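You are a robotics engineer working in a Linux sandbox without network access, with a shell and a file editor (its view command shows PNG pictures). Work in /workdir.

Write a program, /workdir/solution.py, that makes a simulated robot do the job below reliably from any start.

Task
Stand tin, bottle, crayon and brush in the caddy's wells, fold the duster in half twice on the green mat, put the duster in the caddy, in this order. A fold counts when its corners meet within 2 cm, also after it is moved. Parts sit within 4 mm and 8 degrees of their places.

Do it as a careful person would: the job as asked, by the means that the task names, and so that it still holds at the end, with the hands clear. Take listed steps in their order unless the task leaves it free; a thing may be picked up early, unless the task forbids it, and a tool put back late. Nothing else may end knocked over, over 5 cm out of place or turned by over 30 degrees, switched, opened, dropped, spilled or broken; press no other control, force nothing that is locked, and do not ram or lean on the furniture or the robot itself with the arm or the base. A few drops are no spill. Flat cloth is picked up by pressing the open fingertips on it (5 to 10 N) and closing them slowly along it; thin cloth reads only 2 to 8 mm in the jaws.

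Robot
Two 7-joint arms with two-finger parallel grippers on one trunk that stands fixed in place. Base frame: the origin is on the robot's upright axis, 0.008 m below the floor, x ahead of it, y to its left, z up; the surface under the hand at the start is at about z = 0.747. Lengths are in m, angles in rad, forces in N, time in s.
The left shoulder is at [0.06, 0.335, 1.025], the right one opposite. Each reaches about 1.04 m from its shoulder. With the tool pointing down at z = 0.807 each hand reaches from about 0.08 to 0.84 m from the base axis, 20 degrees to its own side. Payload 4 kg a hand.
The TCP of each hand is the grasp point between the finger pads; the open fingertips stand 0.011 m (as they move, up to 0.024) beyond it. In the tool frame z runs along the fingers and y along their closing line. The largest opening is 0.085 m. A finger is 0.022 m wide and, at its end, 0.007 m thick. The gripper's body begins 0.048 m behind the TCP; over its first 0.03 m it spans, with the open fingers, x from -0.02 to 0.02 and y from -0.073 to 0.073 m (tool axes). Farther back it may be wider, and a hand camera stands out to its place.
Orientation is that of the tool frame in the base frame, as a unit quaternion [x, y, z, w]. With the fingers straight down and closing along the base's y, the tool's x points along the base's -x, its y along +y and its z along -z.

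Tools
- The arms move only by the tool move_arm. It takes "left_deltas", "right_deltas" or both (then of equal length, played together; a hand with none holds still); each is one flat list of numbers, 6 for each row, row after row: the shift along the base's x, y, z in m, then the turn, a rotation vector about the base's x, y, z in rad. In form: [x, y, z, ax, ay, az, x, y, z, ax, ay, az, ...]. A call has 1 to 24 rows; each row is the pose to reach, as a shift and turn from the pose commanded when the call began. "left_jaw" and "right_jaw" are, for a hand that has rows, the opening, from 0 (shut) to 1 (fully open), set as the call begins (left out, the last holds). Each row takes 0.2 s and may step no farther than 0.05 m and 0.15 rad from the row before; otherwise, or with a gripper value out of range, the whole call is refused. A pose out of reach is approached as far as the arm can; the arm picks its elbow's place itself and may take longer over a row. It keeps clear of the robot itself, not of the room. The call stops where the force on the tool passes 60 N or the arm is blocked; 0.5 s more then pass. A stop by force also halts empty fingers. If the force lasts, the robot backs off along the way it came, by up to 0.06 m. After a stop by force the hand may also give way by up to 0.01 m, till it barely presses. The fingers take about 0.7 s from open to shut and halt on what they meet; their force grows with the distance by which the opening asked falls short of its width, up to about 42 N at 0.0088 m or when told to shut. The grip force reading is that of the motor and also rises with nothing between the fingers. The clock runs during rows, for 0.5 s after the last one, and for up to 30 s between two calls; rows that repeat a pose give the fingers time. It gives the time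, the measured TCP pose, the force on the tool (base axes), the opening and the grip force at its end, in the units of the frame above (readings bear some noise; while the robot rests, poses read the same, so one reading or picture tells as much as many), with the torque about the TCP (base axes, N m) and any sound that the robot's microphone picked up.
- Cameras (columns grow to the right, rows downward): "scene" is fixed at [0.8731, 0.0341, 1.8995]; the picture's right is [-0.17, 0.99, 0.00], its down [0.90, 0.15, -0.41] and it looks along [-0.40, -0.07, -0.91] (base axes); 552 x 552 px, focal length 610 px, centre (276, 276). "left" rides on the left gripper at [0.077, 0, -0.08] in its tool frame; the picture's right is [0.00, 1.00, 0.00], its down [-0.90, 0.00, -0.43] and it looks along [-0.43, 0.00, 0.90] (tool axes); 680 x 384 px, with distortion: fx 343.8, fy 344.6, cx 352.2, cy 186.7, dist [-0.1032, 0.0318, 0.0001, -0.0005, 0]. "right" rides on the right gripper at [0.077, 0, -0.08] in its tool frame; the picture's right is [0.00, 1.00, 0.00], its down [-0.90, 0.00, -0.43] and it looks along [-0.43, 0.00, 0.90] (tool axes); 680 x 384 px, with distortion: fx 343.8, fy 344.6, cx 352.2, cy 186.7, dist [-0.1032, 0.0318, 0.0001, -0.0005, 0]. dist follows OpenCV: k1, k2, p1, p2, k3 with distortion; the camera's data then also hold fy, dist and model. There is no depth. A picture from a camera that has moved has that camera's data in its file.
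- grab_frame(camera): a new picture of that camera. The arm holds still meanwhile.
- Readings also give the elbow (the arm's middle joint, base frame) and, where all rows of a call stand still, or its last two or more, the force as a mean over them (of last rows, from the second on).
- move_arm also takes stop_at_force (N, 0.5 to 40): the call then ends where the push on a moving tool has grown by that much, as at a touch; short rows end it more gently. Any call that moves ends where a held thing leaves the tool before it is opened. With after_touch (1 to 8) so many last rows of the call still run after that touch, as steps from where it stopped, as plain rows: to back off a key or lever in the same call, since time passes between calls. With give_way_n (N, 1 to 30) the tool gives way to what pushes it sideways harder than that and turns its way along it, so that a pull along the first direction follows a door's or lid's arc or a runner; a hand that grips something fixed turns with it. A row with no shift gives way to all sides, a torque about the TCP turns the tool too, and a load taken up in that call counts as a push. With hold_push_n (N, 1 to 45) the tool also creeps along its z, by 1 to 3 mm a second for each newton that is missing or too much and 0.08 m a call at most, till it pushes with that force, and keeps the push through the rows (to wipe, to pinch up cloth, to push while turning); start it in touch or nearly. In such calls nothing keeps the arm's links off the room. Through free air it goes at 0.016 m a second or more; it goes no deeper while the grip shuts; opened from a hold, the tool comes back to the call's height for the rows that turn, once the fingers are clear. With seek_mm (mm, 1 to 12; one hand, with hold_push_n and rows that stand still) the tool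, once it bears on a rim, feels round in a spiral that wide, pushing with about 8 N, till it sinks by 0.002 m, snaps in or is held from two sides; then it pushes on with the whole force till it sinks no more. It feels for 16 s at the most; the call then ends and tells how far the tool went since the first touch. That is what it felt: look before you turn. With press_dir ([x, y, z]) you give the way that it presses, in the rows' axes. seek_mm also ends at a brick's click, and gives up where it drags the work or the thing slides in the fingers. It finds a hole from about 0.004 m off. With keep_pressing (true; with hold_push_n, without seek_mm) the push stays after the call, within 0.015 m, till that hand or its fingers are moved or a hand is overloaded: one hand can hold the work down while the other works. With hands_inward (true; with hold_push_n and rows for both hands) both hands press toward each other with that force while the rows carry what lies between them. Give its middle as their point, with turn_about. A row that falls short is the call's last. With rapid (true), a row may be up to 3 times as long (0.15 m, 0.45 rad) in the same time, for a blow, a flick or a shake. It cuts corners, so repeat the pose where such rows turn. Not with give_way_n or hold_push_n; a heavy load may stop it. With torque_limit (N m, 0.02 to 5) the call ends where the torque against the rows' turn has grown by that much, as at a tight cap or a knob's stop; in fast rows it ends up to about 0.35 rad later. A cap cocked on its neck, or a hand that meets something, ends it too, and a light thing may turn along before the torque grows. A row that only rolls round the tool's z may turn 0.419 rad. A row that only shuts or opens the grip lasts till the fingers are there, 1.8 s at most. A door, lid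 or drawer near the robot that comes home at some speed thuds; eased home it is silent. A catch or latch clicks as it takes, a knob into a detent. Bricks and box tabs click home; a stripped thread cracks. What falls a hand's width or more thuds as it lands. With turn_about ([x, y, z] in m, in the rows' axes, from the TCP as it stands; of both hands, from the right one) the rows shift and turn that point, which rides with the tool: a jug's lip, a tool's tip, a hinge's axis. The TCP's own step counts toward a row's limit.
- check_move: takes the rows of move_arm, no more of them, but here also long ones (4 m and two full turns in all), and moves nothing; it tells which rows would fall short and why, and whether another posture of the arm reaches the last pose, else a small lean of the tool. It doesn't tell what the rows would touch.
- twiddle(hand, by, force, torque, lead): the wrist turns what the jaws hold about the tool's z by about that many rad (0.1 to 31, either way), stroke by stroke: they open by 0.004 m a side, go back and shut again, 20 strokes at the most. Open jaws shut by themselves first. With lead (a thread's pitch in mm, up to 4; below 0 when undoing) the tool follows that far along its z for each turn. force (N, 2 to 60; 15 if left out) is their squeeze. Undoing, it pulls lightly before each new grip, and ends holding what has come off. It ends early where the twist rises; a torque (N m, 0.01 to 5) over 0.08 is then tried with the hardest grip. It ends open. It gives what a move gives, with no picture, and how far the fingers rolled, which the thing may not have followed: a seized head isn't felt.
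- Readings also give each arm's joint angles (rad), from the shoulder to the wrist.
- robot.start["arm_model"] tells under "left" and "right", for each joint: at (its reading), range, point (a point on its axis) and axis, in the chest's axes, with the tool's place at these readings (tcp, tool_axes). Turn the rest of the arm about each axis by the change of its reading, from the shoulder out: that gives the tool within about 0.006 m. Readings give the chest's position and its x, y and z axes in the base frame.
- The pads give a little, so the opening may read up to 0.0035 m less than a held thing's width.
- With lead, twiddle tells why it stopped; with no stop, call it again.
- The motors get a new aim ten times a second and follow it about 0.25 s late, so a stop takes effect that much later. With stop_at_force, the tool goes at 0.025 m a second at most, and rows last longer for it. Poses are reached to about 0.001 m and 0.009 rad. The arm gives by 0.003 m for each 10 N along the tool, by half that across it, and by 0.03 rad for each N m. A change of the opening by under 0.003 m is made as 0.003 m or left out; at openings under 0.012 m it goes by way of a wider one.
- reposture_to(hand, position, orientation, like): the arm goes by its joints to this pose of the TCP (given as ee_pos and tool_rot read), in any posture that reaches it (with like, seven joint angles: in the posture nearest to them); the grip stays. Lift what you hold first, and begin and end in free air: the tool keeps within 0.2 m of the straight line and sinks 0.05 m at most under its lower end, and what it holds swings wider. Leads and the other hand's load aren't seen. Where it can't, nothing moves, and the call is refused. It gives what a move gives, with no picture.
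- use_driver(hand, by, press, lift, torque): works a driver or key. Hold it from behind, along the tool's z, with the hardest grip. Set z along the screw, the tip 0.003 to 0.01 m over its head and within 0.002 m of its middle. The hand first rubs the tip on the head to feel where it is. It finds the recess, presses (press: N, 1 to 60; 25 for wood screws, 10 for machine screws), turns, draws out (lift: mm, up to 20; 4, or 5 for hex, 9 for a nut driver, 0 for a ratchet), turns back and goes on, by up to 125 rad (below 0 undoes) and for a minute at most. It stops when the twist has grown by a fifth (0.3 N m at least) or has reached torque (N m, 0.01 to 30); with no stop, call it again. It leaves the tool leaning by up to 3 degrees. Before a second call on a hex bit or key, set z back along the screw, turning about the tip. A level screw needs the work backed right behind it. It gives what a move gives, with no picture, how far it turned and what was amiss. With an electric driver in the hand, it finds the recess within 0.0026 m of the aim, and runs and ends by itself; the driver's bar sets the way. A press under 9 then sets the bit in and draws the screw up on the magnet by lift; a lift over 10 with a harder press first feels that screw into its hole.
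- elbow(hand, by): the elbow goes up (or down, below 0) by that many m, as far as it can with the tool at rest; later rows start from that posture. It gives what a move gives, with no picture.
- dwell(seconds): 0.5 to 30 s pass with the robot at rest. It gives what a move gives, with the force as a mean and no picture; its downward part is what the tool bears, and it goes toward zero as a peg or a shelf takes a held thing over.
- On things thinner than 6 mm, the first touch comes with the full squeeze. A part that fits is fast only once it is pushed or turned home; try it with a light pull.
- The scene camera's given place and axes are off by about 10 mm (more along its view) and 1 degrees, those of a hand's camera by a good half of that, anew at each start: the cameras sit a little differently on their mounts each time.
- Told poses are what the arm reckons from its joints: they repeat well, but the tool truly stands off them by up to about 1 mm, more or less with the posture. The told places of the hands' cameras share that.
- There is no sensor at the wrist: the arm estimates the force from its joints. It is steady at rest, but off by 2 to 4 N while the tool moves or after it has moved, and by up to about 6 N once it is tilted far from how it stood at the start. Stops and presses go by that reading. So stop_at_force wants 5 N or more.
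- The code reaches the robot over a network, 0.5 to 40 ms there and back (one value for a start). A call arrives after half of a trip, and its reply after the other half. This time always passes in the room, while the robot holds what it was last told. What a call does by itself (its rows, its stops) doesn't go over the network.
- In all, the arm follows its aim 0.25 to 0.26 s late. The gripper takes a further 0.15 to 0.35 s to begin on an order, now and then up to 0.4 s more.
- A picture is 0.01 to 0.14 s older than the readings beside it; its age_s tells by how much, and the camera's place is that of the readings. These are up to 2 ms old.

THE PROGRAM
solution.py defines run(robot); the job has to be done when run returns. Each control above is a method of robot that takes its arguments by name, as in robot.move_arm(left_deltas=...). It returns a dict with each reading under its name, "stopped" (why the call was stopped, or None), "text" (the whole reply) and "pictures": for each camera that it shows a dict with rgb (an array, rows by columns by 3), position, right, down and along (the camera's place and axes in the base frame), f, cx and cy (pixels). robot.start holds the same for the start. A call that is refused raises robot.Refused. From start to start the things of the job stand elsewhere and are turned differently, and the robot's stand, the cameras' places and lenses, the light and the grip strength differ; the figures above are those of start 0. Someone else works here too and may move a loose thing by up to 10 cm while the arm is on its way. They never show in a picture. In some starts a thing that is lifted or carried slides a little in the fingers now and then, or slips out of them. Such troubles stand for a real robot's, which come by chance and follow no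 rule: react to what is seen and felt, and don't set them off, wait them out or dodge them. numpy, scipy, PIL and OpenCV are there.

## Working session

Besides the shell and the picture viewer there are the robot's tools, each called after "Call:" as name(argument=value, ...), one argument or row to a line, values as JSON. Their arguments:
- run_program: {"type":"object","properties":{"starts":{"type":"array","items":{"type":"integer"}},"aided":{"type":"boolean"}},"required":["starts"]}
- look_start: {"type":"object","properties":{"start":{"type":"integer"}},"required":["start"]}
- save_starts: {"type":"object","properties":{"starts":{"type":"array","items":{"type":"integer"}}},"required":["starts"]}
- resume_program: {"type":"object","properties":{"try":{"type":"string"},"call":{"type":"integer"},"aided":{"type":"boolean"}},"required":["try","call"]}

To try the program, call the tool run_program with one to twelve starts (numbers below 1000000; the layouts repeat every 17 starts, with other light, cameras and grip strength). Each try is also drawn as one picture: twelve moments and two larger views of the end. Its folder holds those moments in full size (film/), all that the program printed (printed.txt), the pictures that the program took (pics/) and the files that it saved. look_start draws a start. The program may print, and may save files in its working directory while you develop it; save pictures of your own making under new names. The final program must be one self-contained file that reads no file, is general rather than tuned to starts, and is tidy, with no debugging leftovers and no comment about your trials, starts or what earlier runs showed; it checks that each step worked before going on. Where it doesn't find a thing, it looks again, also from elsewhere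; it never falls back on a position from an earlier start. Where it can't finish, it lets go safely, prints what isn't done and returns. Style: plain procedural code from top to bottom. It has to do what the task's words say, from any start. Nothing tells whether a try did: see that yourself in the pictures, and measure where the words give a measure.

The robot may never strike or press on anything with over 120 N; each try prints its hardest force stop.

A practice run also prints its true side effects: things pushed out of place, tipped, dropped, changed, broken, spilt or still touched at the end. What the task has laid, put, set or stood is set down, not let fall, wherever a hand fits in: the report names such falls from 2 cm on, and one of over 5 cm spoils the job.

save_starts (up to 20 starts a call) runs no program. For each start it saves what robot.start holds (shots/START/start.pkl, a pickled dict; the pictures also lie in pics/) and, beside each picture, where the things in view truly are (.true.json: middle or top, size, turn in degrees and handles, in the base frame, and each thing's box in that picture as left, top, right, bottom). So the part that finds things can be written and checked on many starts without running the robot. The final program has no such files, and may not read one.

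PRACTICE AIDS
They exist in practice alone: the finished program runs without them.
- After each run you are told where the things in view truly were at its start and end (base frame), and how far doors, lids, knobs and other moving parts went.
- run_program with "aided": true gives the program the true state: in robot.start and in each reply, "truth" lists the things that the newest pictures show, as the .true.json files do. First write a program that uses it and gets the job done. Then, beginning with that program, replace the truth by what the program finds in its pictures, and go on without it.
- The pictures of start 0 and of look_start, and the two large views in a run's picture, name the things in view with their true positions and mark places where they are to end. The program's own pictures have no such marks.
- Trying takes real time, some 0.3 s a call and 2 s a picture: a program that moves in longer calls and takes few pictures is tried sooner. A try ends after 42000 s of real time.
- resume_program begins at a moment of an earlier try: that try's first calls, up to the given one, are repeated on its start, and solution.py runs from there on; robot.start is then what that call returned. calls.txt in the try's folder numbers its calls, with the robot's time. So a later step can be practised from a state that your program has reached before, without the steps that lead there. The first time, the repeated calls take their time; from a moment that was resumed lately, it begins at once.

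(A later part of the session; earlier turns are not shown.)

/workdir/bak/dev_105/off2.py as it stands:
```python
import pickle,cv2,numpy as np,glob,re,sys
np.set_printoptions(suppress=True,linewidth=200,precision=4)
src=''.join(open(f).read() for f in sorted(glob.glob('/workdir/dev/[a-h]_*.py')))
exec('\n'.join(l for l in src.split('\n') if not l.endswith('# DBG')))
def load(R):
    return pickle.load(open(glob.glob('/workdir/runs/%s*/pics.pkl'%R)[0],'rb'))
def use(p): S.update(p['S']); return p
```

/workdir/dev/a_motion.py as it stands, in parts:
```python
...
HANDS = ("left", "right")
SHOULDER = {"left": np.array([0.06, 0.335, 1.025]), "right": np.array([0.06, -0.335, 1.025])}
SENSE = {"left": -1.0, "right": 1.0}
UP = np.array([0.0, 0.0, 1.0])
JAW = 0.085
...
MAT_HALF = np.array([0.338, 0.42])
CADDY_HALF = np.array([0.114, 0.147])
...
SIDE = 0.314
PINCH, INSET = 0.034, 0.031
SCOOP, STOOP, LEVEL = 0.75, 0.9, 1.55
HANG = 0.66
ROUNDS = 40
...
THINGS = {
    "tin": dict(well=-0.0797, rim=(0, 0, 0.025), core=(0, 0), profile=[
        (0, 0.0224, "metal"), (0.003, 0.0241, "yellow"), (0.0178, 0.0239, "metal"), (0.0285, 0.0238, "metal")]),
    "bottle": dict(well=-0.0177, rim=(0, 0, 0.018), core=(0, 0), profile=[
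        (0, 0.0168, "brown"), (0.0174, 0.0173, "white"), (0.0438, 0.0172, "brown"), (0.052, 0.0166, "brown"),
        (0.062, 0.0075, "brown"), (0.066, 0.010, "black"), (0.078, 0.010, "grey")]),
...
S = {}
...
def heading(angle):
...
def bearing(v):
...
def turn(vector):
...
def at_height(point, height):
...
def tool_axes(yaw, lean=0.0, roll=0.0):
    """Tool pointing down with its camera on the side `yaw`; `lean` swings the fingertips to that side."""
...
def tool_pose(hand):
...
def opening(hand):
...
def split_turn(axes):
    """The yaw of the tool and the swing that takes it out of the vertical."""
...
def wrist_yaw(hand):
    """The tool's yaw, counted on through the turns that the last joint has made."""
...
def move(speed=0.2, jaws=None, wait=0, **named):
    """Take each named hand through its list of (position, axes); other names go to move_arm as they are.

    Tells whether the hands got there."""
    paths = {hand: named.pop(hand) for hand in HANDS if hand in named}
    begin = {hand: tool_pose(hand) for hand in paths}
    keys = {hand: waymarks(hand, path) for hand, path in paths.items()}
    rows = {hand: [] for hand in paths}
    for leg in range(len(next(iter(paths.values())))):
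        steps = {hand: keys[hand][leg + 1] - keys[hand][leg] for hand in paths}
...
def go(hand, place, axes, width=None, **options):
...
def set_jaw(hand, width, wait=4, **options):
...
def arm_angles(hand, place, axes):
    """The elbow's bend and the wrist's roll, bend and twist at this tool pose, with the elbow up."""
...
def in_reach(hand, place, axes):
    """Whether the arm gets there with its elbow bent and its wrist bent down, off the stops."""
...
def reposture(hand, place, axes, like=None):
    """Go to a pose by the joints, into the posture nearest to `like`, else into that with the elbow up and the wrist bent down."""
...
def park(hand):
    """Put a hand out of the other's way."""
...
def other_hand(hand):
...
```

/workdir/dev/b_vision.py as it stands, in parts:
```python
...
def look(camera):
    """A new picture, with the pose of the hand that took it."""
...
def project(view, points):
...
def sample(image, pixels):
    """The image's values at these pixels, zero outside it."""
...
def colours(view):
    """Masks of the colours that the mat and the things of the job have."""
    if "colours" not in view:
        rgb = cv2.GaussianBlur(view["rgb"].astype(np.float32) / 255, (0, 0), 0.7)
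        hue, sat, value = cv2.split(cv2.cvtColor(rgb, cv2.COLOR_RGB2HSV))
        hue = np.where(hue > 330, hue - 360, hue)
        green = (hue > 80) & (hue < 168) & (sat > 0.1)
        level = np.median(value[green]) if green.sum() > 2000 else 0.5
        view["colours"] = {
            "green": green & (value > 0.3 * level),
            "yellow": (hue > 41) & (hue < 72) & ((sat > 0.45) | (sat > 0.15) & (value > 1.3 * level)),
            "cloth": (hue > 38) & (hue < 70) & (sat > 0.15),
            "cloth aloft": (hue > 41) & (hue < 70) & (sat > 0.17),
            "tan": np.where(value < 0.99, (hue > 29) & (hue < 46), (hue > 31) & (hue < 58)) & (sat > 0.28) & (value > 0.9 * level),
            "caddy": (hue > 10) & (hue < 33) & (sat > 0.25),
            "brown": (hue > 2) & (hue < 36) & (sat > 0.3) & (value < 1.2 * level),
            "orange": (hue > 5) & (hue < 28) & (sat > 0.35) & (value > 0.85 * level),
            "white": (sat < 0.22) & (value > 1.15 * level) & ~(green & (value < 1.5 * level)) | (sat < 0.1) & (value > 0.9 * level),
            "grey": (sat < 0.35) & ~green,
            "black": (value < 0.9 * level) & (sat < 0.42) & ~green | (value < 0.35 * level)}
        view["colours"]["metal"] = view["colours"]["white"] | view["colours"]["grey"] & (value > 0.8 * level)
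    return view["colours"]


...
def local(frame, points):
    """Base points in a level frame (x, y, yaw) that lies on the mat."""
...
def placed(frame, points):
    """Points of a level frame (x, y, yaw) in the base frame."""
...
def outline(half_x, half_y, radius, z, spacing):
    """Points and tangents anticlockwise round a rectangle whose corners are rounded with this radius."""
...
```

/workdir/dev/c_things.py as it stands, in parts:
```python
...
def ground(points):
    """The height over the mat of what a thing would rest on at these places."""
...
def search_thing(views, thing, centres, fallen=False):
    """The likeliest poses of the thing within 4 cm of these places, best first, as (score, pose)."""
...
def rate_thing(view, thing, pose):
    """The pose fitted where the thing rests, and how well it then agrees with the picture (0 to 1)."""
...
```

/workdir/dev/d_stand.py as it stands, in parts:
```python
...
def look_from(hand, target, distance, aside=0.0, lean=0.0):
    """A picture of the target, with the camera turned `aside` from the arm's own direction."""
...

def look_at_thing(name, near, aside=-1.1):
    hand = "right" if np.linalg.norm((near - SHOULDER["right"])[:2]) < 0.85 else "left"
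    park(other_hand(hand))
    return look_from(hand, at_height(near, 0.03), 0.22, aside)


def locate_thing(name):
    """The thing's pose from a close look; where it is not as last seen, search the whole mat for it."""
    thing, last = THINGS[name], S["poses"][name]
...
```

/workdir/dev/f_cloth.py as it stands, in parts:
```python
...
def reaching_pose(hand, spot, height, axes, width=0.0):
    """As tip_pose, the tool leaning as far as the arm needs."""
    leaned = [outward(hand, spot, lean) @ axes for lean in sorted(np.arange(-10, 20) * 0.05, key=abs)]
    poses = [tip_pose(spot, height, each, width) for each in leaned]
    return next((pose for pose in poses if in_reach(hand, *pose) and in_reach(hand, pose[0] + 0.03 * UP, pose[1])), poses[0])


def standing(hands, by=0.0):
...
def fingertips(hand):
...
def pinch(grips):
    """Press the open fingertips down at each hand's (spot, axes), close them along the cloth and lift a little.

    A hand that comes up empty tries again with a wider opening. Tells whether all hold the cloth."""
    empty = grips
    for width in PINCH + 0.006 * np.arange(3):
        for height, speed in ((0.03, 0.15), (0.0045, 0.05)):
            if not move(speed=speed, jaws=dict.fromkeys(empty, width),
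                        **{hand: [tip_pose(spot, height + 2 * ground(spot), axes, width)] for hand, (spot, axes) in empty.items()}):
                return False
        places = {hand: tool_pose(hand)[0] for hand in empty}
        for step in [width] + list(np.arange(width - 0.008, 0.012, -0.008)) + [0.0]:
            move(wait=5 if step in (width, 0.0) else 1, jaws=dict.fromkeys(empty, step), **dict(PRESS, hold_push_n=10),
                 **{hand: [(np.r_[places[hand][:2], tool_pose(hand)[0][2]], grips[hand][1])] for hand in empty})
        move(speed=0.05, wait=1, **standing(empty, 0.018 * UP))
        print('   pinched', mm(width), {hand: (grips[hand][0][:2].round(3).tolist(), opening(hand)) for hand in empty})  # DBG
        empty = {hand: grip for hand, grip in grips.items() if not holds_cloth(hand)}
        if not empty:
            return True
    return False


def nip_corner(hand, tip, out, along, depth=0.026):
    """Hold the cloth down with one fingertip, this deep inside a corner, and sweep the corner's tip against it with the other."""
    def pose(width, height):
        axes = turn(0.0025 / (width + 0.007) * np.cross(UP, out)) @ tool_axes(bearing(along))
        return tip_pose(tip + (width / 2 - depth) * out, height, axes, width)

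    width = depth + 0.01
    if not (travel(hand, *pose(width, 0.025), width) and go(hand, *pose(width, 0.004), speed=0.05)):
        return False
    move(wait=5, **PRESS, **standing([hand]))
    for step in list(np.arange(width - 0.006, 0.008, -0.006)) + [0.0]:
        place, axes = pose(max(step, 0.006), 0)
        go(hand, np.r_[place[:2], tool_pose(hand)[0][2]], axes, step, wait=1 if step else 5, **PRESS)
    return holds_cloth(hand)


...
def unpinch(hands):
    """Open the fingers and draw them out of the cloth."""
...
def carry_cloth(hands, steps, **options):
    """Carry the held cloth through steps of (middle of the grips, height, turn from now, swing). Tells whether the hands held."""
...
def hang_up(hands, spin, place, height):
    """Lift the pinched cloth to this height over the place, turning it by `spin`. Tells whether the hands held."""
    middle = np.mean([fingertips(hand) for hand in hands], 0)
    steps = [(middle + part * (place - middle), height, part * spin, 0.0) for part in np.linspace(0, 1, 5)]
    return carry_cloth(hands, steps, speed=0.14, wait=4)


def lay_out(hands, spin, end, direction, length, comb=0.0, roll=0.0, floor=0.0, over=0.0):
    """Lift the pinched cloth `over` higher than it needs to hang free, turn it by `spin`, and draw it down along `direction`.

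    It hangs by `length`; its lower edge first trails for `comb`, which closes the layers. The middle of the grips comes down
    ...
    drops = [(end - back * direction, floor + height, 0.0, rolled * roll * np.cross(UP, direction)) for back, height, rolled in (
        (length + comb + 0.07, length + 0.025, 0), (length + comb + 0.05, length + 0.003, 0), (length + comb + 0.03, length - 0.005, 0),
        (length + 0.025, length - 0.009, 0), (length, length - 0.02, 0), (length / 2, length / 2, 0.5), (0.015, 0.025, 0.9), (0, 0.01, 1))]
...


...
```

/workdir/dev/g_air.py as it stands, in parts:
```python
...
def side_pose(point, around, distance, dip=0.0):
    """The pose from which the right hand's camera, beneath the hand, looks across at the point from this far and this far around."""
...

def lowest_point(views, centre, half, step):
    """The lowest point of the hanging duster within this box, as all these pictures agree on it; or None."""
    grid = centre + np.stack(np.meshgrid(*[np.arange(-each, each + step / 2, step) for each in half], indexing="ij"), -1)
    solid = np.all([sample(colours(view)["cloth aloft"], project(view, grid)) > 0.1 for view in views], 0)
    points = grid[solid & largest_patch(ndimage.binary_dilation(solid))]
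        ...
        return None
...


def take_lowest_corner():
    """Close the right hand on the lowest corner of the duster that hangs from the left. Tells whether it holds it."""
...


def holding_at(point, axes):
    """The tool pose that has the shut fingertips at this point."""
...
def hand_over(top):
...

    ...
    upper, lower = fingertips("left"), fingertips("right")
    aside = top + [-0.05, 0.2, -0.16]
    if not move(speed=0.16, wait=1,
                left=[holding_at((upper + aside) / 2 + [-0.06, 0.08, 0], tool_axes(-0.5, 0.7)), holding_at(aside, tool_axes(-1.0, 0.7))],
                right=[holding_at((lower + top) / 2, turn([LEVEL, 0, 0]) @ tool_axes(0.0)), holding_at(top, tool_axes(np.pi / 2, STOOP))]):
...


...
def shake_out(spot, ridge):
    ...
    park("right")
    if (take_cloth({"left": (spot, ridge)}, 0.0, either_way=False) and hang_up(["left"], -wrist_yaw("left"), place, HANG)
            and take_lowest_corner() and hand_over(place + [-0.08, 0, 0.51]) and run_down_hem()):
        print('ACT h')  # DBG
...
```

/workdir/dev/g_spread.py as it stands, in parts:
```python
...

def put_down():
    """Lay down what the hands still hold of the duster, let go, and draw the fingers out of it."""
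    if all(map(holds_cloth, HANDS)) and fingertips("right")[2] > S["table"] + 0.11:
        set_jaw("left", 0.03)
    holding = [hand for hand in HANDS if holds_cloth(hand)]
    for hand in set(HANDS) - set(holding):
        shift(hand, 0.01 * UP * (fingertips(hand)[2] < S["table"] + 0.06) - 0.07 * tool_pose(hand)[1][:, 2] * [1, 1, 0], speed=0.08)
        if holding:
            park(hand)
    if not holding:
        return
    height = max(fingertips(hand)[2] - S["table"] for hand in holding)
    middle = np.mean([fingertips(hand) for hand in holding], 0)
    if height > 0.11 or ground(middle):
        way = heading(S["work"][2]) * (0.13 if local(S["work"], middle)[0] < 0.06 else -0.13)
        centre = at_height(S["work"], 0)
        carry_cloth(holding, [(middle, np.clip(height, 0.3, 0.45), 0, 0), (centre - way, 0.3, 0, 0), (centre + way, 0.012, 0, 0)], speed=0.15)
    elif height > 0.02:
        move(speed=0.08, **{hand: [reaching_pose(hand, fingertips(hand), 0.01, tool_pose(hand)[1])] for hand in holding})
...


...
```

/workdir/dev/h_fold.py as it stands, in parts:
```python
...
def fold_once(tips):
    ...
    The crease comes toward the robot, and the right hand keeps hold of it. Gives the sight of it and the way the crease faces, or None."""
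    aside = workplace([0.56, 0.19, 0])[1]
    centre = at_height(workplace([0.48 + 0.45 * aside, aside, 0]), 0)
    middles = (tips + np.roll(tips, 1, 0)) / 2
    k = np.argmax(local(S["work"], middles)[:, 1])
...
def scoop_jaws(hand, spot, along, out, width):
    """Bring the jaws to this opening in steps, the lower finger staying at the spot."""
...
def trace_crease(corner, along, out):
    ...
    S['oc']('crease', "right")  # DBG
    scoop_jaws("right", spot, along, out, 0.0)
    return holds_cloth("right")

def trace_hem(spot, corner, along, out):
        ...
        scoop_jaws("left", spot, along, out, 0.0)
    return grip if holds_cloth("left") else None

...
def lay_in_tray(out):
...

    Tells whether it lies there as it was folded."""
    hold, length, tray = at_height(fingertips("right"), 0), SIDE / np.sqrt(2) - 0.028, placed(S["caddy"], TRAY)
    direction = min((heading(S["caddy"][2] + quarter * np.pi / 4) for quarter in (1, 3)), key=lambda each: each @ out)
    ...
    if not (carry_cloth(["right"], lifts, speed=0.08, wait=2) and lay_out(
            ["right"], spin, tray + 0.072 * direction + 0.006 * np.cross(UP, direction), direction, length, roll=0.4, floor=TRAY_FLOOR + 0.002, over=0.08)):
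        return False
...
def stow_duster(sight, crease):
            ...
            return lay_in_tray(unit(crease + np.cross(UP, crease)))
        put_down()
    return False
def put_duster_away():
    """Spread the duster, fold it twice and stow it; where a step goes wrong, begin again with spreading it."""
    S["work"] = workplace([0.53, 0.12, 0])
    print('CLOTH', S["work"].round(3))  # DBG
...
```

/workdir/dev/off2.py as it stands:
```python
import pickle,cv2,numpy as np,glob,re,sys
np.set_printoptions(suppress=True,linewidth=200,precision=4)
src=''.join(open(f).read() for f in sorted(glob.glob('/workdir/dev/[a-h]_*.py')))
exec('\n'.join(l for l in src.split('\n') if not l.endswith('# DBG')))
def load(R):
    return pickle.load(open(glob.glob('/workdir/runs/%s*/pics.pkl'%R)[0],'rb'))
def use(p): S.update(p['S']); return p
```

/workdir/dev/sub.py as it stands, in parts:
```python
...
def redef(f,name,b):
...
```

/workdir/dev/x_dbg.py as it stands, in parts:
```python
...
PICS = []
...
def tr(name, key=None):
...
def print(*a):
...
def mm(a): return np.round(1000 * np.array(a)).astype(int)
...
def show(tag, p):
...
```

View /workdir/dev/t.png

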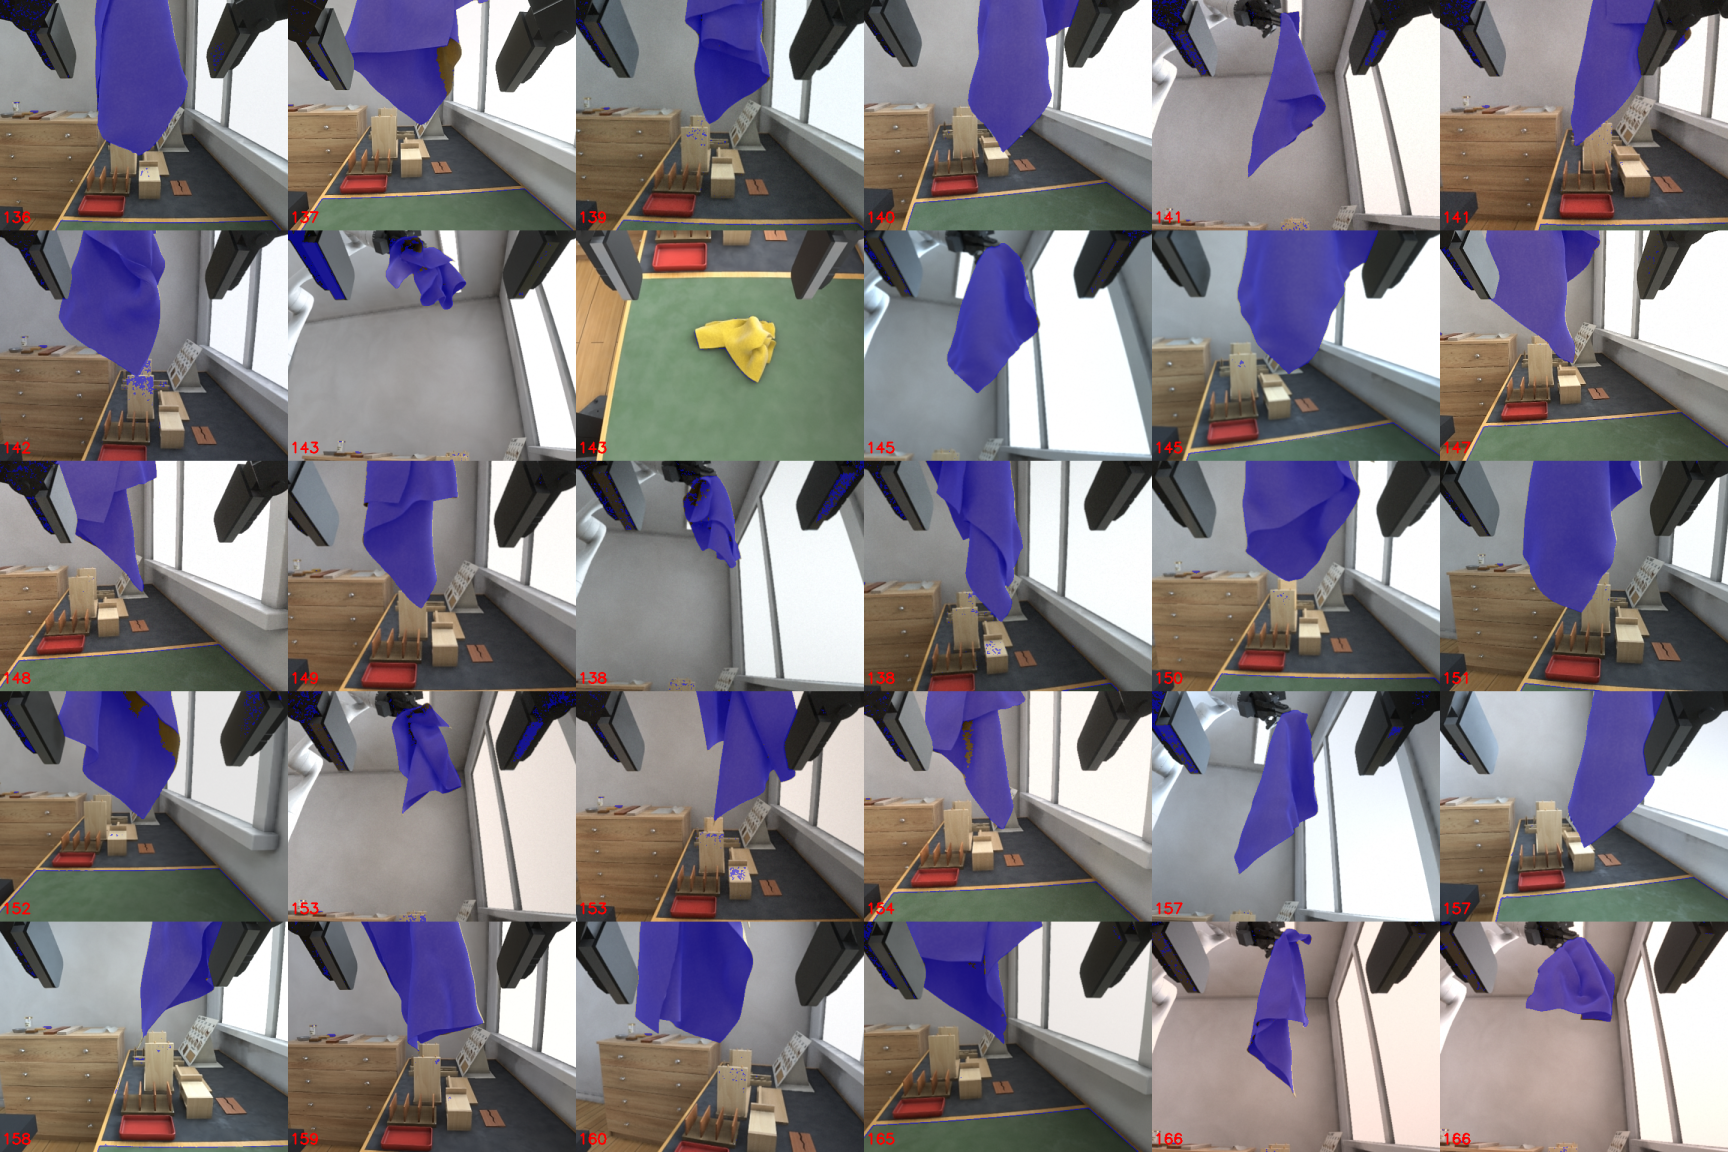

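```bash
cd /workdir; ls runs/113_start160 | grep -v '^d[0-9]'; cat > /tmp/o.py <<'E'
exec(open('/workdir/dev/off2.py').read())
P=load('113_start160'); ims=[]
pickle.dump({n:P[n-1] for n in (13,14,15,16,20,21,28,29,30,31,32,33,37,38,45,46,50,54,71)},open('/tmp/tin.pkl','wb'))
for n in (13,14,15,71,30,31,32,33,20,21,28,29):
    v=use(P[n-1]); c=[np.array(t['centre']) for t in v['truth'] if 'tin' in t['name'] and 'centre' in t]
    c=c[0] if c else np.array([.711,-.289,.747]); q=project(v,c); r=int(.045*v['f']/np.linalg.norm(c-v['position']))
    a=cv2.resize(cv2.getRectSubPix(v['rgb'],(2*r,2*r),(float(q[0]),float(q[1]))),(360,360),interpolation=cv2.INTER_CUBIC); cv2.putText(a,str(n),(3,20),0,.7,(255,0,0),2); ims.append(a)
cv2.imwrite('dev/t.png',np.vstack([np.hstack(ims[i:i+4]) for i in range(0,len(ims),4)])[...,::-1])
E
python3 /tmp/o.py
```

```text
calls.txt
film
film.png
log.txt
moves.txt
pics
pics.pkl
printed.txt
solution.py
```

View /workdir/dev/t.png

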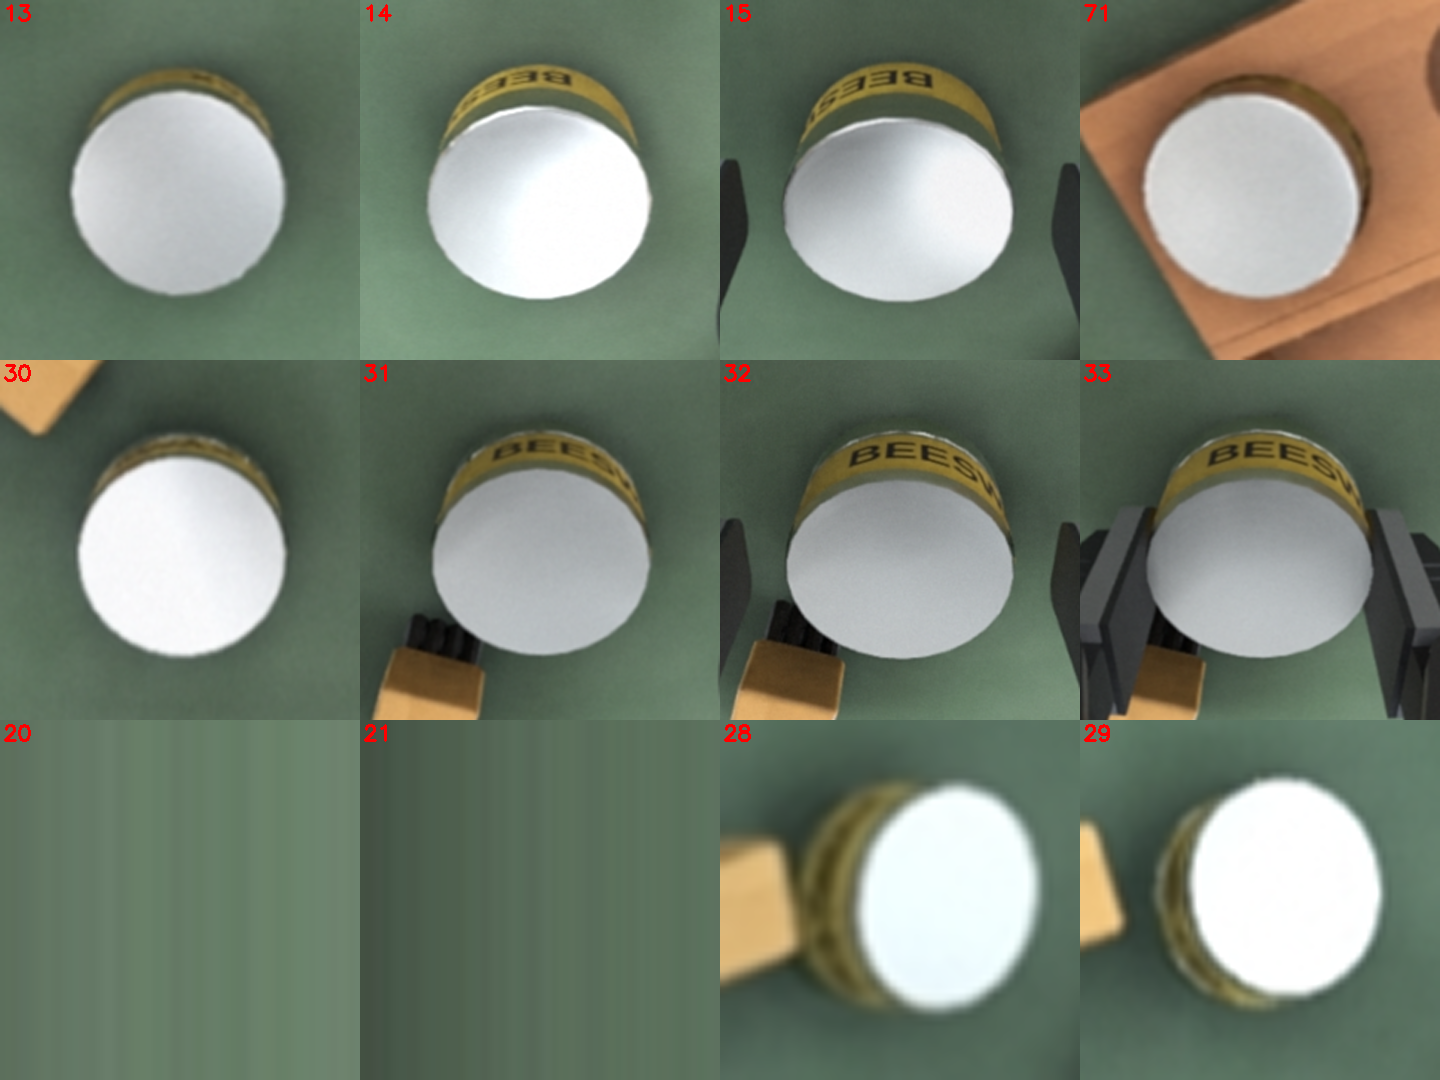

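```bash
cd /workdir; cat > /tmp/o.py <<'E'
exec(open('/workdir/dev/off2.py').read())
D=pickle.load(open('/tmp/tin.pkl','rb'))
for r0 in (0.0224,0.023,0.0234,0.0238):
  th=dict(THINGS['tin']); th.pop('rings',None); th['profile']=[(0,r0,'metal')]+th['profile'][1:]
  o=[]
  for n in (13,14,15,54,30,31,32):
    v=use(D[n]); c=[np.array(t['centre']) for t in v['truth'] if 'tin' in t['name'] and 'centre' in t][0]
    o.append('%d %.2f/%.2f'%(n,rate_thing(v,th,(at_height(c,0),np.eye(3)))[0],rate_thing(v,th,(at_height(c,.0285),turn([np.pi,0,0])))[0]))
  v=use(D[50]); o.append(str([(round(rate_thing(v,th,p)[0],2),p[1][:,2].round(1)) for _,p in search_thing([v],th,[np.array([.734,-.351,0])],True)[:4]]))
  print(r0,o)
E
python3 /tmp/o.py
```

```text
0.0224 ['13 0.70/0.27', '14 0.72/0.16', '15 0.70/0.10', '54 0.70/0.35', '30 0.35/0.25', '31 0.20/0.31', '32 0.14/0.20', '[(np.float64(0.81), array([-0.3, -1. ,  0. ])), (np.float64(0.27), array([0.3, 1. , 0. ])), (np.float64(0.81), array([-0.6, -0.8,  0. ])), (np.float64(0.06), array([ 0., -1.,  0.]))]']
0.023 ['13 0.70/0.39', '14 0.72/0.21', '15 0.70/0.18', '54 0.70/0.45', '30 0.35/0.30', '31 0.20/0.76', '32 0.14/0.82', '[(np.float64(0.82), array([-0.3, -1. ,  0. ])), (np.float64(0.26), array([0.3, 1. , 0. ])), (np.float64(0.82), array([-0.6, -0.8,  0. ])), (np.float64(0.09), array([ 0., -1.,  0.]))]']
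0.0234 ['13 0.70/0.68', '14 0.72/0.26', '15 0.70/0.17', '54 0.70/0.64', '30 0.35/0.29', '31 0.20/0.69', '32 0.14/0.74', '[(np.float64(0.81), array([-0.3, -1. ,  0. ])), (np.float64(0.24), array([0.3, 1. , 0. ])), (np.float64(0.13), array([ 0., -1.,  0.])), (np.float64(0.82), array([-0.6, -0.8,  0. ]))]']
0.0238 ['13 0.70/0.44', '14 0.72/0.27', '15 0.70/0.17', '54 0.70/0.46', '30 0.35/0.46', '31 0.20/0.43', '32 0.14/0.42', '[(np.float64(0.79), array([-0.3, -1. ,  0. ])), (np.float64(0.24), array([0.3, 1. , 0. ])), (np.float64(0.79), array([-0.6, -0.8,  0. ])), (np.float64(0.15), array([ 0., -1.,  0.]))]']
```

```bash
cd /workdir; cat dev/y16.py; ls runs/122_start159 runs/123_start157 runs/115_start159; for r in 115_start159 122_start159 123_start157; do grep -vE "corner \[|duster area" runs/$r/log.txt | cut -c1-200; done; grep -n "0.0012" dev/[a-h]_*.py dev/z_run.py
```

```text
def run(robot):
    resume(robot)
    real = carry_cloth
    out = heading(wrist_yaw("right") - np.pi / 2)
    def watch(hands, steps, **o):
        for g in ([steps] if len(steps) <= 5 else [steps[:5], steps[5:6], steps[6:]]):
            ok = real(hands, g, **o)
            r = fingertips('right'); v = look('right')
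            a = np.ascontiguousarray(v['rgb'][:360, 172:532]); c = tr('duster', 'own_corners')
            for q in project(v, c): cv2.drawMarker(a, (int(q[0]) - 172, int(q[1])), (0, 0, 255), cv2.MARKER_CROSS, 7)
            cv2.putText(a, str(len(PICS)), (3, 14), 0, .5, (255, 255, 255)); cv2.imwrite('d%03d.png' % len(PICS), a[..., ::-1])
            print('stage', mm(r[2] - S['table']), mm(local([*r[:2], wrist_yaw("right") - np.pi / 2], c)).tolist())
        return ok
    globals()['carry_cloth'] = watch
    try:
        print(lay_in_tray(out))
    except Exception:
        import traceback; traceback.print_exc(file=LOG)
    save()
runs/115_start159:
calls.txt
d001.png
d002.png
d003.png
d004.png
d005.png
d006.png
d007.png
d008.png
d009.png
d010.png
d011.png
d012.png
d013.png
d015.png
film
film.png
log.txt
moves.txt
pics
pics.pkl
printed.txt
solution.py

runs/122_start159:
calls.txt
d001.png
d002.png
d003.png
d004.png
d005.png
d007.png
film
film.png
log.txt
moves.txt
pics
pics.pkl
printed.txt
solution.py

runs/123_start157:
calls.txt
d001.png
d002.png
d003.png
d004.png
d005.png
d007.png
film
film.png
log.txt
moves.txt
pics
pics.pkl
printed.txt
solution.py
  1 stage 73 [[-55, 102, 8], [-56, 98, 1], [-52, 101, 8], [-48, 94, 7]]
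  2 stage 195 [[16, 87, 92], [47, 41, 77], [26, 88, 94], [17, 82, 95]]
  3 stage 298 [[23, 84, 200], [46, 20, 180], [36, 80, 200], [23, 80, 202]]
  4 stage 309 [[23, 85, 212], [46, 19, 191], [36, 81, 212], [23, 80, 214]]
  5 stage 306 [[17, 87, 202], [44, 53, 189], [28, 85, 201], [17, 82, 204]]
  6 stage 226 [[17, 88, 123], [45, 52, 109], [27, 84, 121], [18, 82, 124]]
  7 stage 204 [[14, 89, 101], [43, 54, 87], [23, 86, 99], [14, 83, 102]]
  8 stage 196 [[19, 85, 91], [51, 36, 79], [30, 83, 91], [19, 80, 93]]
  9 stage 192 [[19, 84, 87], [51, 38, 75], [30, 82, 87], [19, 79, 88]]
 10 stage 180 [[16, 76, 70], [41, 41, 60], [31, 72, 70], [17, 71, 71]]
 11 stage 106 [[-71, 83, 20], [-62, 27, 15], [-61, 91, 21], [-68, 79, 20]]
 12 stage 34 [[-93, 94, 10], [-82, 33, 6], [-85, 99, 10], [-91, 89, 8]]
 13 stage 20 [[-94, 93, 10], [-84, 32, 6], [-86, 98, 10], [-92, 89, 8]]
 13 LAID 0.0027
 13   !reposture 819.5 left [0.3002, 0.5602, 1.1046] F [0.3, -1.2, 0.5] w 0.0852 gf 0.0 q [-0.9, 0.1, -0.2, 1.6, 0.0, 1.5, 0.8] 
 15 STOWED [0.158 0.162] area 0.248 gaps [61, 11, 65, 4, 9, 57] z [10.  6. 10.  8.] 0.09 off [-3 -2  1] turn 6
 15    own [[-5, 15, 10], [6, -46, 6], [3, 20, 10], [-3, 11, 8]]
 15 True
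  1 stage 297 [[22, 85, 199], [45, 16, 179], [35, 81, 199], [22, 81, 201]]
  2 stage 306 [[21, 87, 203], [52, 31, 189], [31, 85, 204], [21, 80, 204]]
  3 stage 181 [[-3, 97, 82], [47, 71, 73], [4, 94, 78], [4, 88, 79]]
  4 stage 106 [[46, 92, 28], [75, 81, 30], [57, 93, 24], [50, 86, 28]]
  5 stage 19 [[77, 101, 6], [96, 91, 12], [81, 101, 7], [76, 96, 7]]
  5 LAID 0.0027
  7 STOWED [0.163 0.161] area 0.252 gaps [23, 6, 20, 5, 4, 22] z [ 6. 13.  7.  7.] 0.094 off [ 0 14  1] turn -4
  7    own [[6, -4, 6], [-14, 6, 13], [2, -4, 7], [6, 1, 7]]
  7 True
  1 stage 297 [[58, 41, 208], [55, 51, 190], [38, 83, 203], [71, -17, 147]]
  2 stage 314 [[41, 93, 259], [31, 98, 233], [15, 112, 247], [2, -62, 148]]
  3 stage 187 [[-19, 81, 107], [-58, 49, 87], [-71, 38, 93], [-11, -58, 22]]
  4 stage 106 [[41, 69, 23], [39, 85, 19], [17, 81, 6], [87, -62, 1]]
  5 stage 19 [[68, 87, 11], [79, 102, 7], [70, 108, 6], [140, -91, 28]]
  5 LAID 0.0023
  7 STOWED [0.161 0.182] area 0.264 gaps [18, 211, 10, 192, 21, 203] z [11.  7.  6. 28.] 0.111 off [-12  17   1] turn -0
  7    own [[21, -36, 11], [10, -50, 7], [18, -57, 6], [-50, 143, 28]]
  7 False
dev/d_stand.py:291:        if sight and (first_sight is None or np.linalg.norm(body(thing, sight) - body(thing, first_sight), axis=1).max() > 0.0012):
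dev/e_sight.py:55:        lengths = [next((0.002 * n for n in range(10, len(arm), 3) if fit_line(arm[:n])[2] > 0.0007 + 0.000012 * n), 0.002 * len(arm)) for arm in arms]
dev/e_sight.py:61:        doubt = np.sum(np.square([(angle - np.pi / 2) / 0.15, max(stray, other_stray) / 0.0012, blunt / 0.008, uneven / 4, height / 0.007]))
dev/f_cloth.py:51:    return 0.0012 < opening(hand) < 0.02
dev/z_run.py:8:        if 0.0012 < opening(hand) < 0.06:
```

```bash
cd /workdir; cat > /tmp/p.py <<'E'
import sys; sys.path.insert(0,'/workdir/dev'); from sub import *
sub('a_motion.py','(0, 0.0224, "metal")','(0, 0.0231, "metal")')
sub('a_motion.py','PINCH, INSET = 0.034, 0.031','PINCH = 0.034\nONE_LAYER, TWO_LAYERS = 0.0005, 0.0012')
sub('b_vision.py','''            "cloth aloft": (hue > 41) & (hue < 70) & (sat > 0.17),
''','')
redef('d_stand.py','look_at_thing','''
def look_at_thing(name, near, aside=-1.1):
    """A close picture of this place; the tin is seen more from the side, as its two ends look alike."""
    hand = "right" if np.linalg.norm((near - SHOULDER["right"])[:2]) < 0.85 else "left"
    park(other_hand(hand))
    past = 0.06 * (name == "tin") * heading(bearing(near - SHOULDER[hand]) + aside)
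    return look_from(hand, at_height(near + past, 0.03), 0.22, aside)
''')
redef('e_sight.py','workplace','''
def workplace(near, margin):
    """The frame of a square as large as the duster that lies close to this place, clear of the caddy and of the mat's edges."""
    rim = local(S["mat"], placed(S["caddy"], outline(*CADDY_HALF, 0, 0, 0.01)[0]))
    ahead, aside, _ = local(S["mat"], near)
    ahead = max(ahead, -MAT_HALF[0] + 0.055 + SIDE / 2)
    aside = min(aside, MAT_HALF[1] - margin - SIDE / 2)
    aside = np.clip(aside, rim[:, 1].max() + 0.06 + SIDE / 2, MAT_HALF[1] - 0.04 - SIDE / 2)
    return np.r_[placed(S["mat"], [ahead, aside, 0])[:2], S["mat"][2]]
''')
sub('h_fold.py','workplace([0.53, 0.12, 0])','workplace([0.53, 0.12, 0], 0.07)')
sub('h_fold.py','''    aside = workplace([0.56, 0.19, 0])[1]
    centre = at_height(workplace([0.48 + 0.45 * aside, aside, 0]), 0)
''','''    centre = at_height(workplace([0.56, 0.19, 0], 0.04), 0)
''')
redef('f_cloth.py','holds_cloth','''
def holds_cloth(hand, least=ONE_LAYER):
    return least < opening(hand) < 0.02
''')
sub('f_cloth.py','if not holds_cloth(hand)}','if not holds_cloth(hand, TWO_LAYERS)}')
sub('f_cloth.py','    return holds_cloth(hand)\n','    return holds_cloth(hand, TWO_LAYERS)\n')
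sub('h_fold.py','''    scoop_jaws("right", spot, along, out, 0.0)
    return holds_cloth("right")''','''    scoop_jaws("right", spot, along, out, 0.0)
    return holds_cloth("right", TWO_LAYERS)''')
sub('h_fold.py','return grip if holds_cloth("left") else None','return grip if holds_cloth("left", TWO_LAYERS) else None')
sub('z_run.py','if 0.0012 < opening','if ONE_LAYER < opening')
sub('f_cloth.py','''    return next((pose for pose in poses if in_reach(hand, *pose) and in_reach(hand, pose[0] + 0.03 * UP, pose[1])), poses[0])''',
'''    nearest = poses[-1] if arm_angles(hand, *poses[0])[0] < 0.47 else poses[0]
    return next((pose for pose in poses if in_reach(hand, *pose) and in_reach(hand, pose[0] + 0.03 * UP, pose[1])), nearest)''')
sub('f_cloth.py','(middle + part * (place - middle), height, part * spin, 0.0)','(middle + part * (place - middle), min(height, 0.32 + 0.34 * part), part * spin, 0.0)')
sub('f_cloth.py','''(length + comb + 0.07, length + 0.025, 0), (length + comb + 0.05, length + 0.003, 0)''','''(length + comb + 0.05, length + 0.025, 0), (length + comb + 0.042, length + 0.003, 0)''')
sub('f_cloth.py','''    return carry_cloth(hands, steps, speed=0.14, wait=4)
''','''    if sys._getframe(2).f_code.co_name == 'lay_in_tray': return carry_cloth(hands, steps, speed=0.14, wait=4) and fan()  # DBG
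    return carry_cloth(hands, steps, speed=0.14, wait=4)
''')
open('/workdir/dev/x_dbg.py','a').write('''def fan():
    r = fingertips('right'); v = look('right')
    a = np.ascontiguousarray(v['rgb'][:360, 172:532]); c = tr('duster', 'own_corners')
    if np.ndim(c):
        for q in project(v, c): cv2.drawMarker(a, (int(q[0]) - 172, int(q[1])), (0, 0, 255), cv2.MARKER_CROSS, 7)
        print('FAN', mm(local([*r[:2], wrist_yaw("right") - np.pi / 2], c)).tolist())
    cv2.putText(a, str(len(PICS)), (3, 14), 0, .5, (255, 255, 255)); cv2.imwrite('d%03d.png' % len(PICS), a[..., ::-1])
    return True
''')
sub('h_fold.py','0.072 * direction + 0.006 * np.cross','0.072 * direction - 0.004 * np.cross')
sub('h_fold.py','''    Tells whether it lies there as it was folded."""
    hold,''','''    It is laid with its underside up, so that a flap which droops on that side can't be turned under.
    Tells whether it lies there as it was folded."""
    hold,''')
sub('g_air.py','''def lowest_point(''','''def hanging_cloth(view):
    """1 where the duster shows in a picture taken across the room, whose grey walls give the white balance."""
    if "hanging" not in view:
        rgb = cv2.GaussianBlur(view["rgb"].astype(np.float32) / 255, (0, 0), 0.7)
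        _, sat, value = cv2.split(cv2.cvtColor(rgb, cv2.COLOR_RGB2HSV))
        grey = np.median(np.vstack([rgb[(sat < 0.3) & (value > 0.2) & (value < 0.9)], np.ones((1, 3), np.float32)]), 0)
        hue, sat, _ = cv2.split(cv2.cvtColor(rgb / grey, cv2.COLOR_RGB2HSV))
        view["hanging"] = (hue + 8 * sat > 43.5) & (hue < 70) & (sat > 0.2)
    return view["hanging"]


def lowest_point(''')
sub('g_air.py','colours(view)["cloth aloft"]','hanging_cloth(view)')
redef('g_air.py','take_lowest_corner','''
def corner_width(view, middle):
    """How broad the lowest corner of the duster that hangs about this point looks from the side."""
    tip = lowest_point([view], middle, (0.15, 0, 0.16), 0.003)
    show('scan', tip)  # DBG
    if tip is None:
        return np.inf
    return 0.001 * sample(hanging_cloth(view), project(view, tip + 0.025 * UP + np.outer(np.arange(-0.05, 0.05, 0.001), [1, 0, 0]))).sum()


def take_lowest_corner(place):
    """Turn the duster that hangs from the left hand over this place till its lowest corner is edge on, and close the right hand on that.

    Tells whether it holds it."""
    def turn_to(yaw, wait):
        return carry_cloth(["left"], [(place, HANG, yaw - wrist_yaw("left"), 0.0)], wait=wait)

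    middle, axes, widths = at_height(place, 0.32), tool_axes(-np.pi / 2, -LEVEL), {}
    reposture("right", *side_pose(middle, 0.0, 0.34), like=[0.0, 0.6, 0.0, 1.7, -1.4, 1.5, -0.6])
    for yaw in HANGING_YAWS:
        if not turn_to(yaw, 2):
            return False
        widths[yaw] = corner_width(look("right"), middle)
    print('   widths', np.round(list(widths.values()), 3))  # DBG
    for yaw in sorted(widths, key=widths.get)[:3]:
        if not (go("right", *side_pose(middle, 0.0, 0.34), JAW) and turn_to(yaw, 6)):
            return False
        views = [look("right")]
        tip = lowest_point(views, middle, (0.15, 0, 0.16), 0.003)
        show('far', tip)  # DBG
        if tip is None:
            return False
        for around, dip in ((0.55, 0.25), (0.0, 0.6), (-0.55, 0.25)):
            go("right", *side_pose(tip, around, 0.25, dip), wait=2)
            views.append(look("right"))
        for short in (0.07, 0.0):
            tip = lowest_point(views + ([] if short else [look("right")]), tip, (0.09, 0.11, 0.07), 0.002)
            if tip is None or not go("right", *holding_at(tip + (0.015 - short / 3) * UP + (0.035 - short) * axes[:, 2], axes), speed=0.12, wait=2):
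                return False
        look("right"); show('in jaws', tip)  # DBG
        set_jaw("right", 0.03, wait=3)
        look("right"); show('half', tip)  # DBG
        set_jaw("right", 0.0)
        print('ACT', 'c' if holds_cloth("right") else 'o', opening("right"))  # DBG
        if holds_cloth("right"):
            return True
    return False
''')
sub('a_motion.py','HANG = 0.66','HANG, HANGING_YAWS = 0.66, (-1.75, -1.12, -0.5, 0.12, 0.75)')
sub('g_air.py','hang_up(["left"], -wrist_yaw("left"), place, HANG)','hang_up(["left"], HANGING_YAWS[0] - wrist_yaw("left"), place, HANG)')
sub('g_air.py','and take_lowest_corner() and','and take_lowest_corner(place) and')
sub('g_air.py','''    aside = top + [-0.05, 0.2, -0.16]
''','''    scale = min(np.linalg.norm(upper - lower) / 0.285, 1.0)
    aside, bow = top + scale * np.array([-0.05, 0.2, -0.16]), scale * np.array([-0.06, 0.08, 0])
''')
sub('g_air.py','(upper + aside) / 2 + [-0.06, 0.08, 0]','(upper + aside) / 2 + bow')
redef('g_spread.py','put_down','''
def put_down():
    """Lay down what the hands still hold of the duster, let go, and draw the fingers out of it.

    An empty hand close by comes down with the other, as the duster may be caught on it."""
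    holding = [hand for hand in HANDS if holds_cloth(hand)]
    held = fingertips(holding[-1]) if holding else at_height(S["work"], 0)
    hands = [hand for hand in HANDS if np.linalg.norm((fingertips(hand) - held)[:2]) < 0.32]
    if held[2] > S["table"] + 0.11 or ground(held):
        move(wait=3, jaws={other_hand(holding[-1]): 0.03}, **standing(HANDS))
        way = 0.13 if local(S["work"], held)[0] < 0.06 else -0.13
        marks = [(held, np.clip(held[2] - S["table"], 0.3, 0.45)), (placed(S["work"], [-way, 0, 0]), 0.3), (placed(S["work"], [way, 0, 0]), 0.012)]
        move(speed=0.15, **{hand: [reaching_pose(hand, spot - SENSE[hand] * (len(hands) - 1) * np.array([0, 0.11, 0]), height, tool_axes(-0.8 * SENSE[hand]))
                                   for spot, height in marks] for hand in hands})
    elif held[2] > S["table"] + 0.02:
        move(speed=0.08, **{hand: [reaching_pose(hand, fingertips(hand), 0.01, tool_pose(hand)[1])] for hand in holding})
    unpinch(HANDS)
''')
E
python3 /tmp/p.py; cat > /tmp/o.py <<'E'
exec(open('/workdir/dev/off2.py').read())
L=pickle.load(open('/workdir/dev/layouts.pkl','rb'))
for k in sorted(L):
    S.update(L[k]); w=workplace([.53,.12,0],.07); c=at_height(workplace([.56,.19,0],.04),0); cr=-heading(bearing(c+[.2,0,0])); al=np.cross(cr,UP)
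    st=c+.06*cr-(SIDE/2-.02+.09)*cr
    o=[]
    for h in HANDS:
        p=reaching_pose(h,st-SENSE[h]*.122*al,.172,tool_axes(bearing(al))); o.append((p[0][:2].round(2),round(np.linalg.norm(split_turn(p[1])[1]),2),in_reach(h,*p)))
    place=at_height([0.56,max(w[1]-.05,.1)],0); bad=[]
    for dx,dy in [(-.17,-.17),(-.17,.17),(.19,-.17),(.19,.17),(0,-.17),(.19,0)]:
        m=placed(w,[dx,dy,0]); bad.append(''.join(str(int(in_reach('left',*reaching_pose('left',m+part*(place-m),.32+.34*part,tool_axes(0))))) for part in np.linspace(0,1,5)))
    print(k,w.round(2),c.round(2)[:2],o,bad,np.linalg.norm(split_turn(reaching_pose('left',place,HANG,tool_axes(0))[1])[1]).round(2))
E
python3 /tmp/o.py | sed 's/np.float64//g; s/array//g; s/np\.//g'
```

```text
0 [ 0.53  0.12 -0.02] [0.56 0.19] [(([0.69, 0.35]), (0.0), True_), (([0.74, 0.11]), (0.45), True_)] ['11111', '11111', '11111', '11111', '11111', '11111'] 0.8
1 [0.53 0.12 0.12] [0.56 0.19] [(([0.69, 0.35]), (0.0), True_), (([0.74, 0.11]), (0.45), True_)] ['11111', '11111', '11111', '11111', '11111', '11111'] 0.85
2 [0.57 0.13 0.15] [0.56 0.19] [(([0.69, 0.35]), (0.0), True_), (([0.74, 0.11]), (0.45), True_)] ['11111', '11111', '11111', '11111', '11111', '11111'] 0.85
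3 [ 0.53  0.12 -0.03] [0.56 0.16] [(([0.7 , 0.32]), (0.0), True_), (([0.74, 0.07]), (0.4), True_)] ['11111', '11111', '11111', '11111', '11111', '11111'] 0.85
4 [0.54 0.12 0.21] [0.56 0.19] [(([0.69, 0.35]), (0.0), True_), (([0.74, 0.11]), (0.45), True_)] ['11111', '11111', '11111', '11111', '11111', '11111'] 0.85
5 [ 0.61  0.07 -0.04] [0.62 0.1 ] [(([0.76, 0.24]), (0.15), True_), (([ 0.79, -0.  ]), (0.45), True_)] ['11111', '11111', '11111', '11111', '11111', '11111'] 0.85
6 [ 0.61  0.11 -0.05] [0.61 0.14] [(([0.75, 0.29]), (0.1), True_), (([0.79, 0.04]), (0.5), True_)] ['11111', '11111', '11111', '11111', '11111', '11111'] 0.85
7 [ 0.58  0.04 -0.22] [0.58 0.07] [(([0.73, 0.21]), (0.1), True_), (([ 0.75, -0.04]), (0.3), True_)] ['11111', '11111', '11111', '11111', '11111', '11111'] 0.8
8 [0.56 0.12 0.05] [0.56 0.19] [(([0.69, 0.35]), (0.0), True_), (([0.74, 0.11]), (0.45), True_)] ['11111', '11111', '11111', '11111', '11111', '11111'] 0.8
9 [0.54 0.12 0.24] [0.56 0.19] [(([0.69, 0.35]), (0.0), True_), (([0.74, 0.11]), (0.45), True_)] ['11111', '11111', '11111', '11111', '11111', '11111'] 0.85
11 [0.57 0.13 0.15] [0.56 0.19] [(([0.69, 0.35]), (0.0), True_), (([0.74, 0.11]), (0.45), True_)] ['11111', '11111', '11111', '11111', '11111', '11111'] 0.85
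12 [0.5  0.3  0.14] [0.54 0.31] [(([0.65, 0.49]), (0.0), True_), (([0.73, 0.25]), (0.75), True_)] ['11111', '11111', '11111', '11111', '11111', '11111'] 0.8
13 [ 0.55  0.09 -0.02] [0.56 0.12] [(([0.7 , 0.27]), (0.0), True_), (([0.74, 0.02]), (0.3), True_)] ['11111', '11111', '11111', '11111', '11111', '11111'] 0.85
14 [ 0.54  0.12 -0.05] [0.56 0.19] [(([0.69, 0.35]), (0.0), True_), (([0.74, 0.11]), (0.5), True_)] ['11111', '11111', '11111', '11111', '11111', '11111'] 0.85
15 [ 0.59  0.07 -0.14] [0.59 0.1 ] [(([0.74, 0.25]), (0.1), True_), (([ 0.77, -0.  ]), (0.4), True_)] ['11111', '11111', '11111', '11111', '11111', '11111'] 0.85
16 [0.53 0.14 0.05] [0.56 0.19] [(([0.69, 0.35]), (0.0), True_), (([0.74, 0.11]), (0.5), True_)] ['11111', '11111', '11111', '11111', '11111', '11111'] 0.85
```

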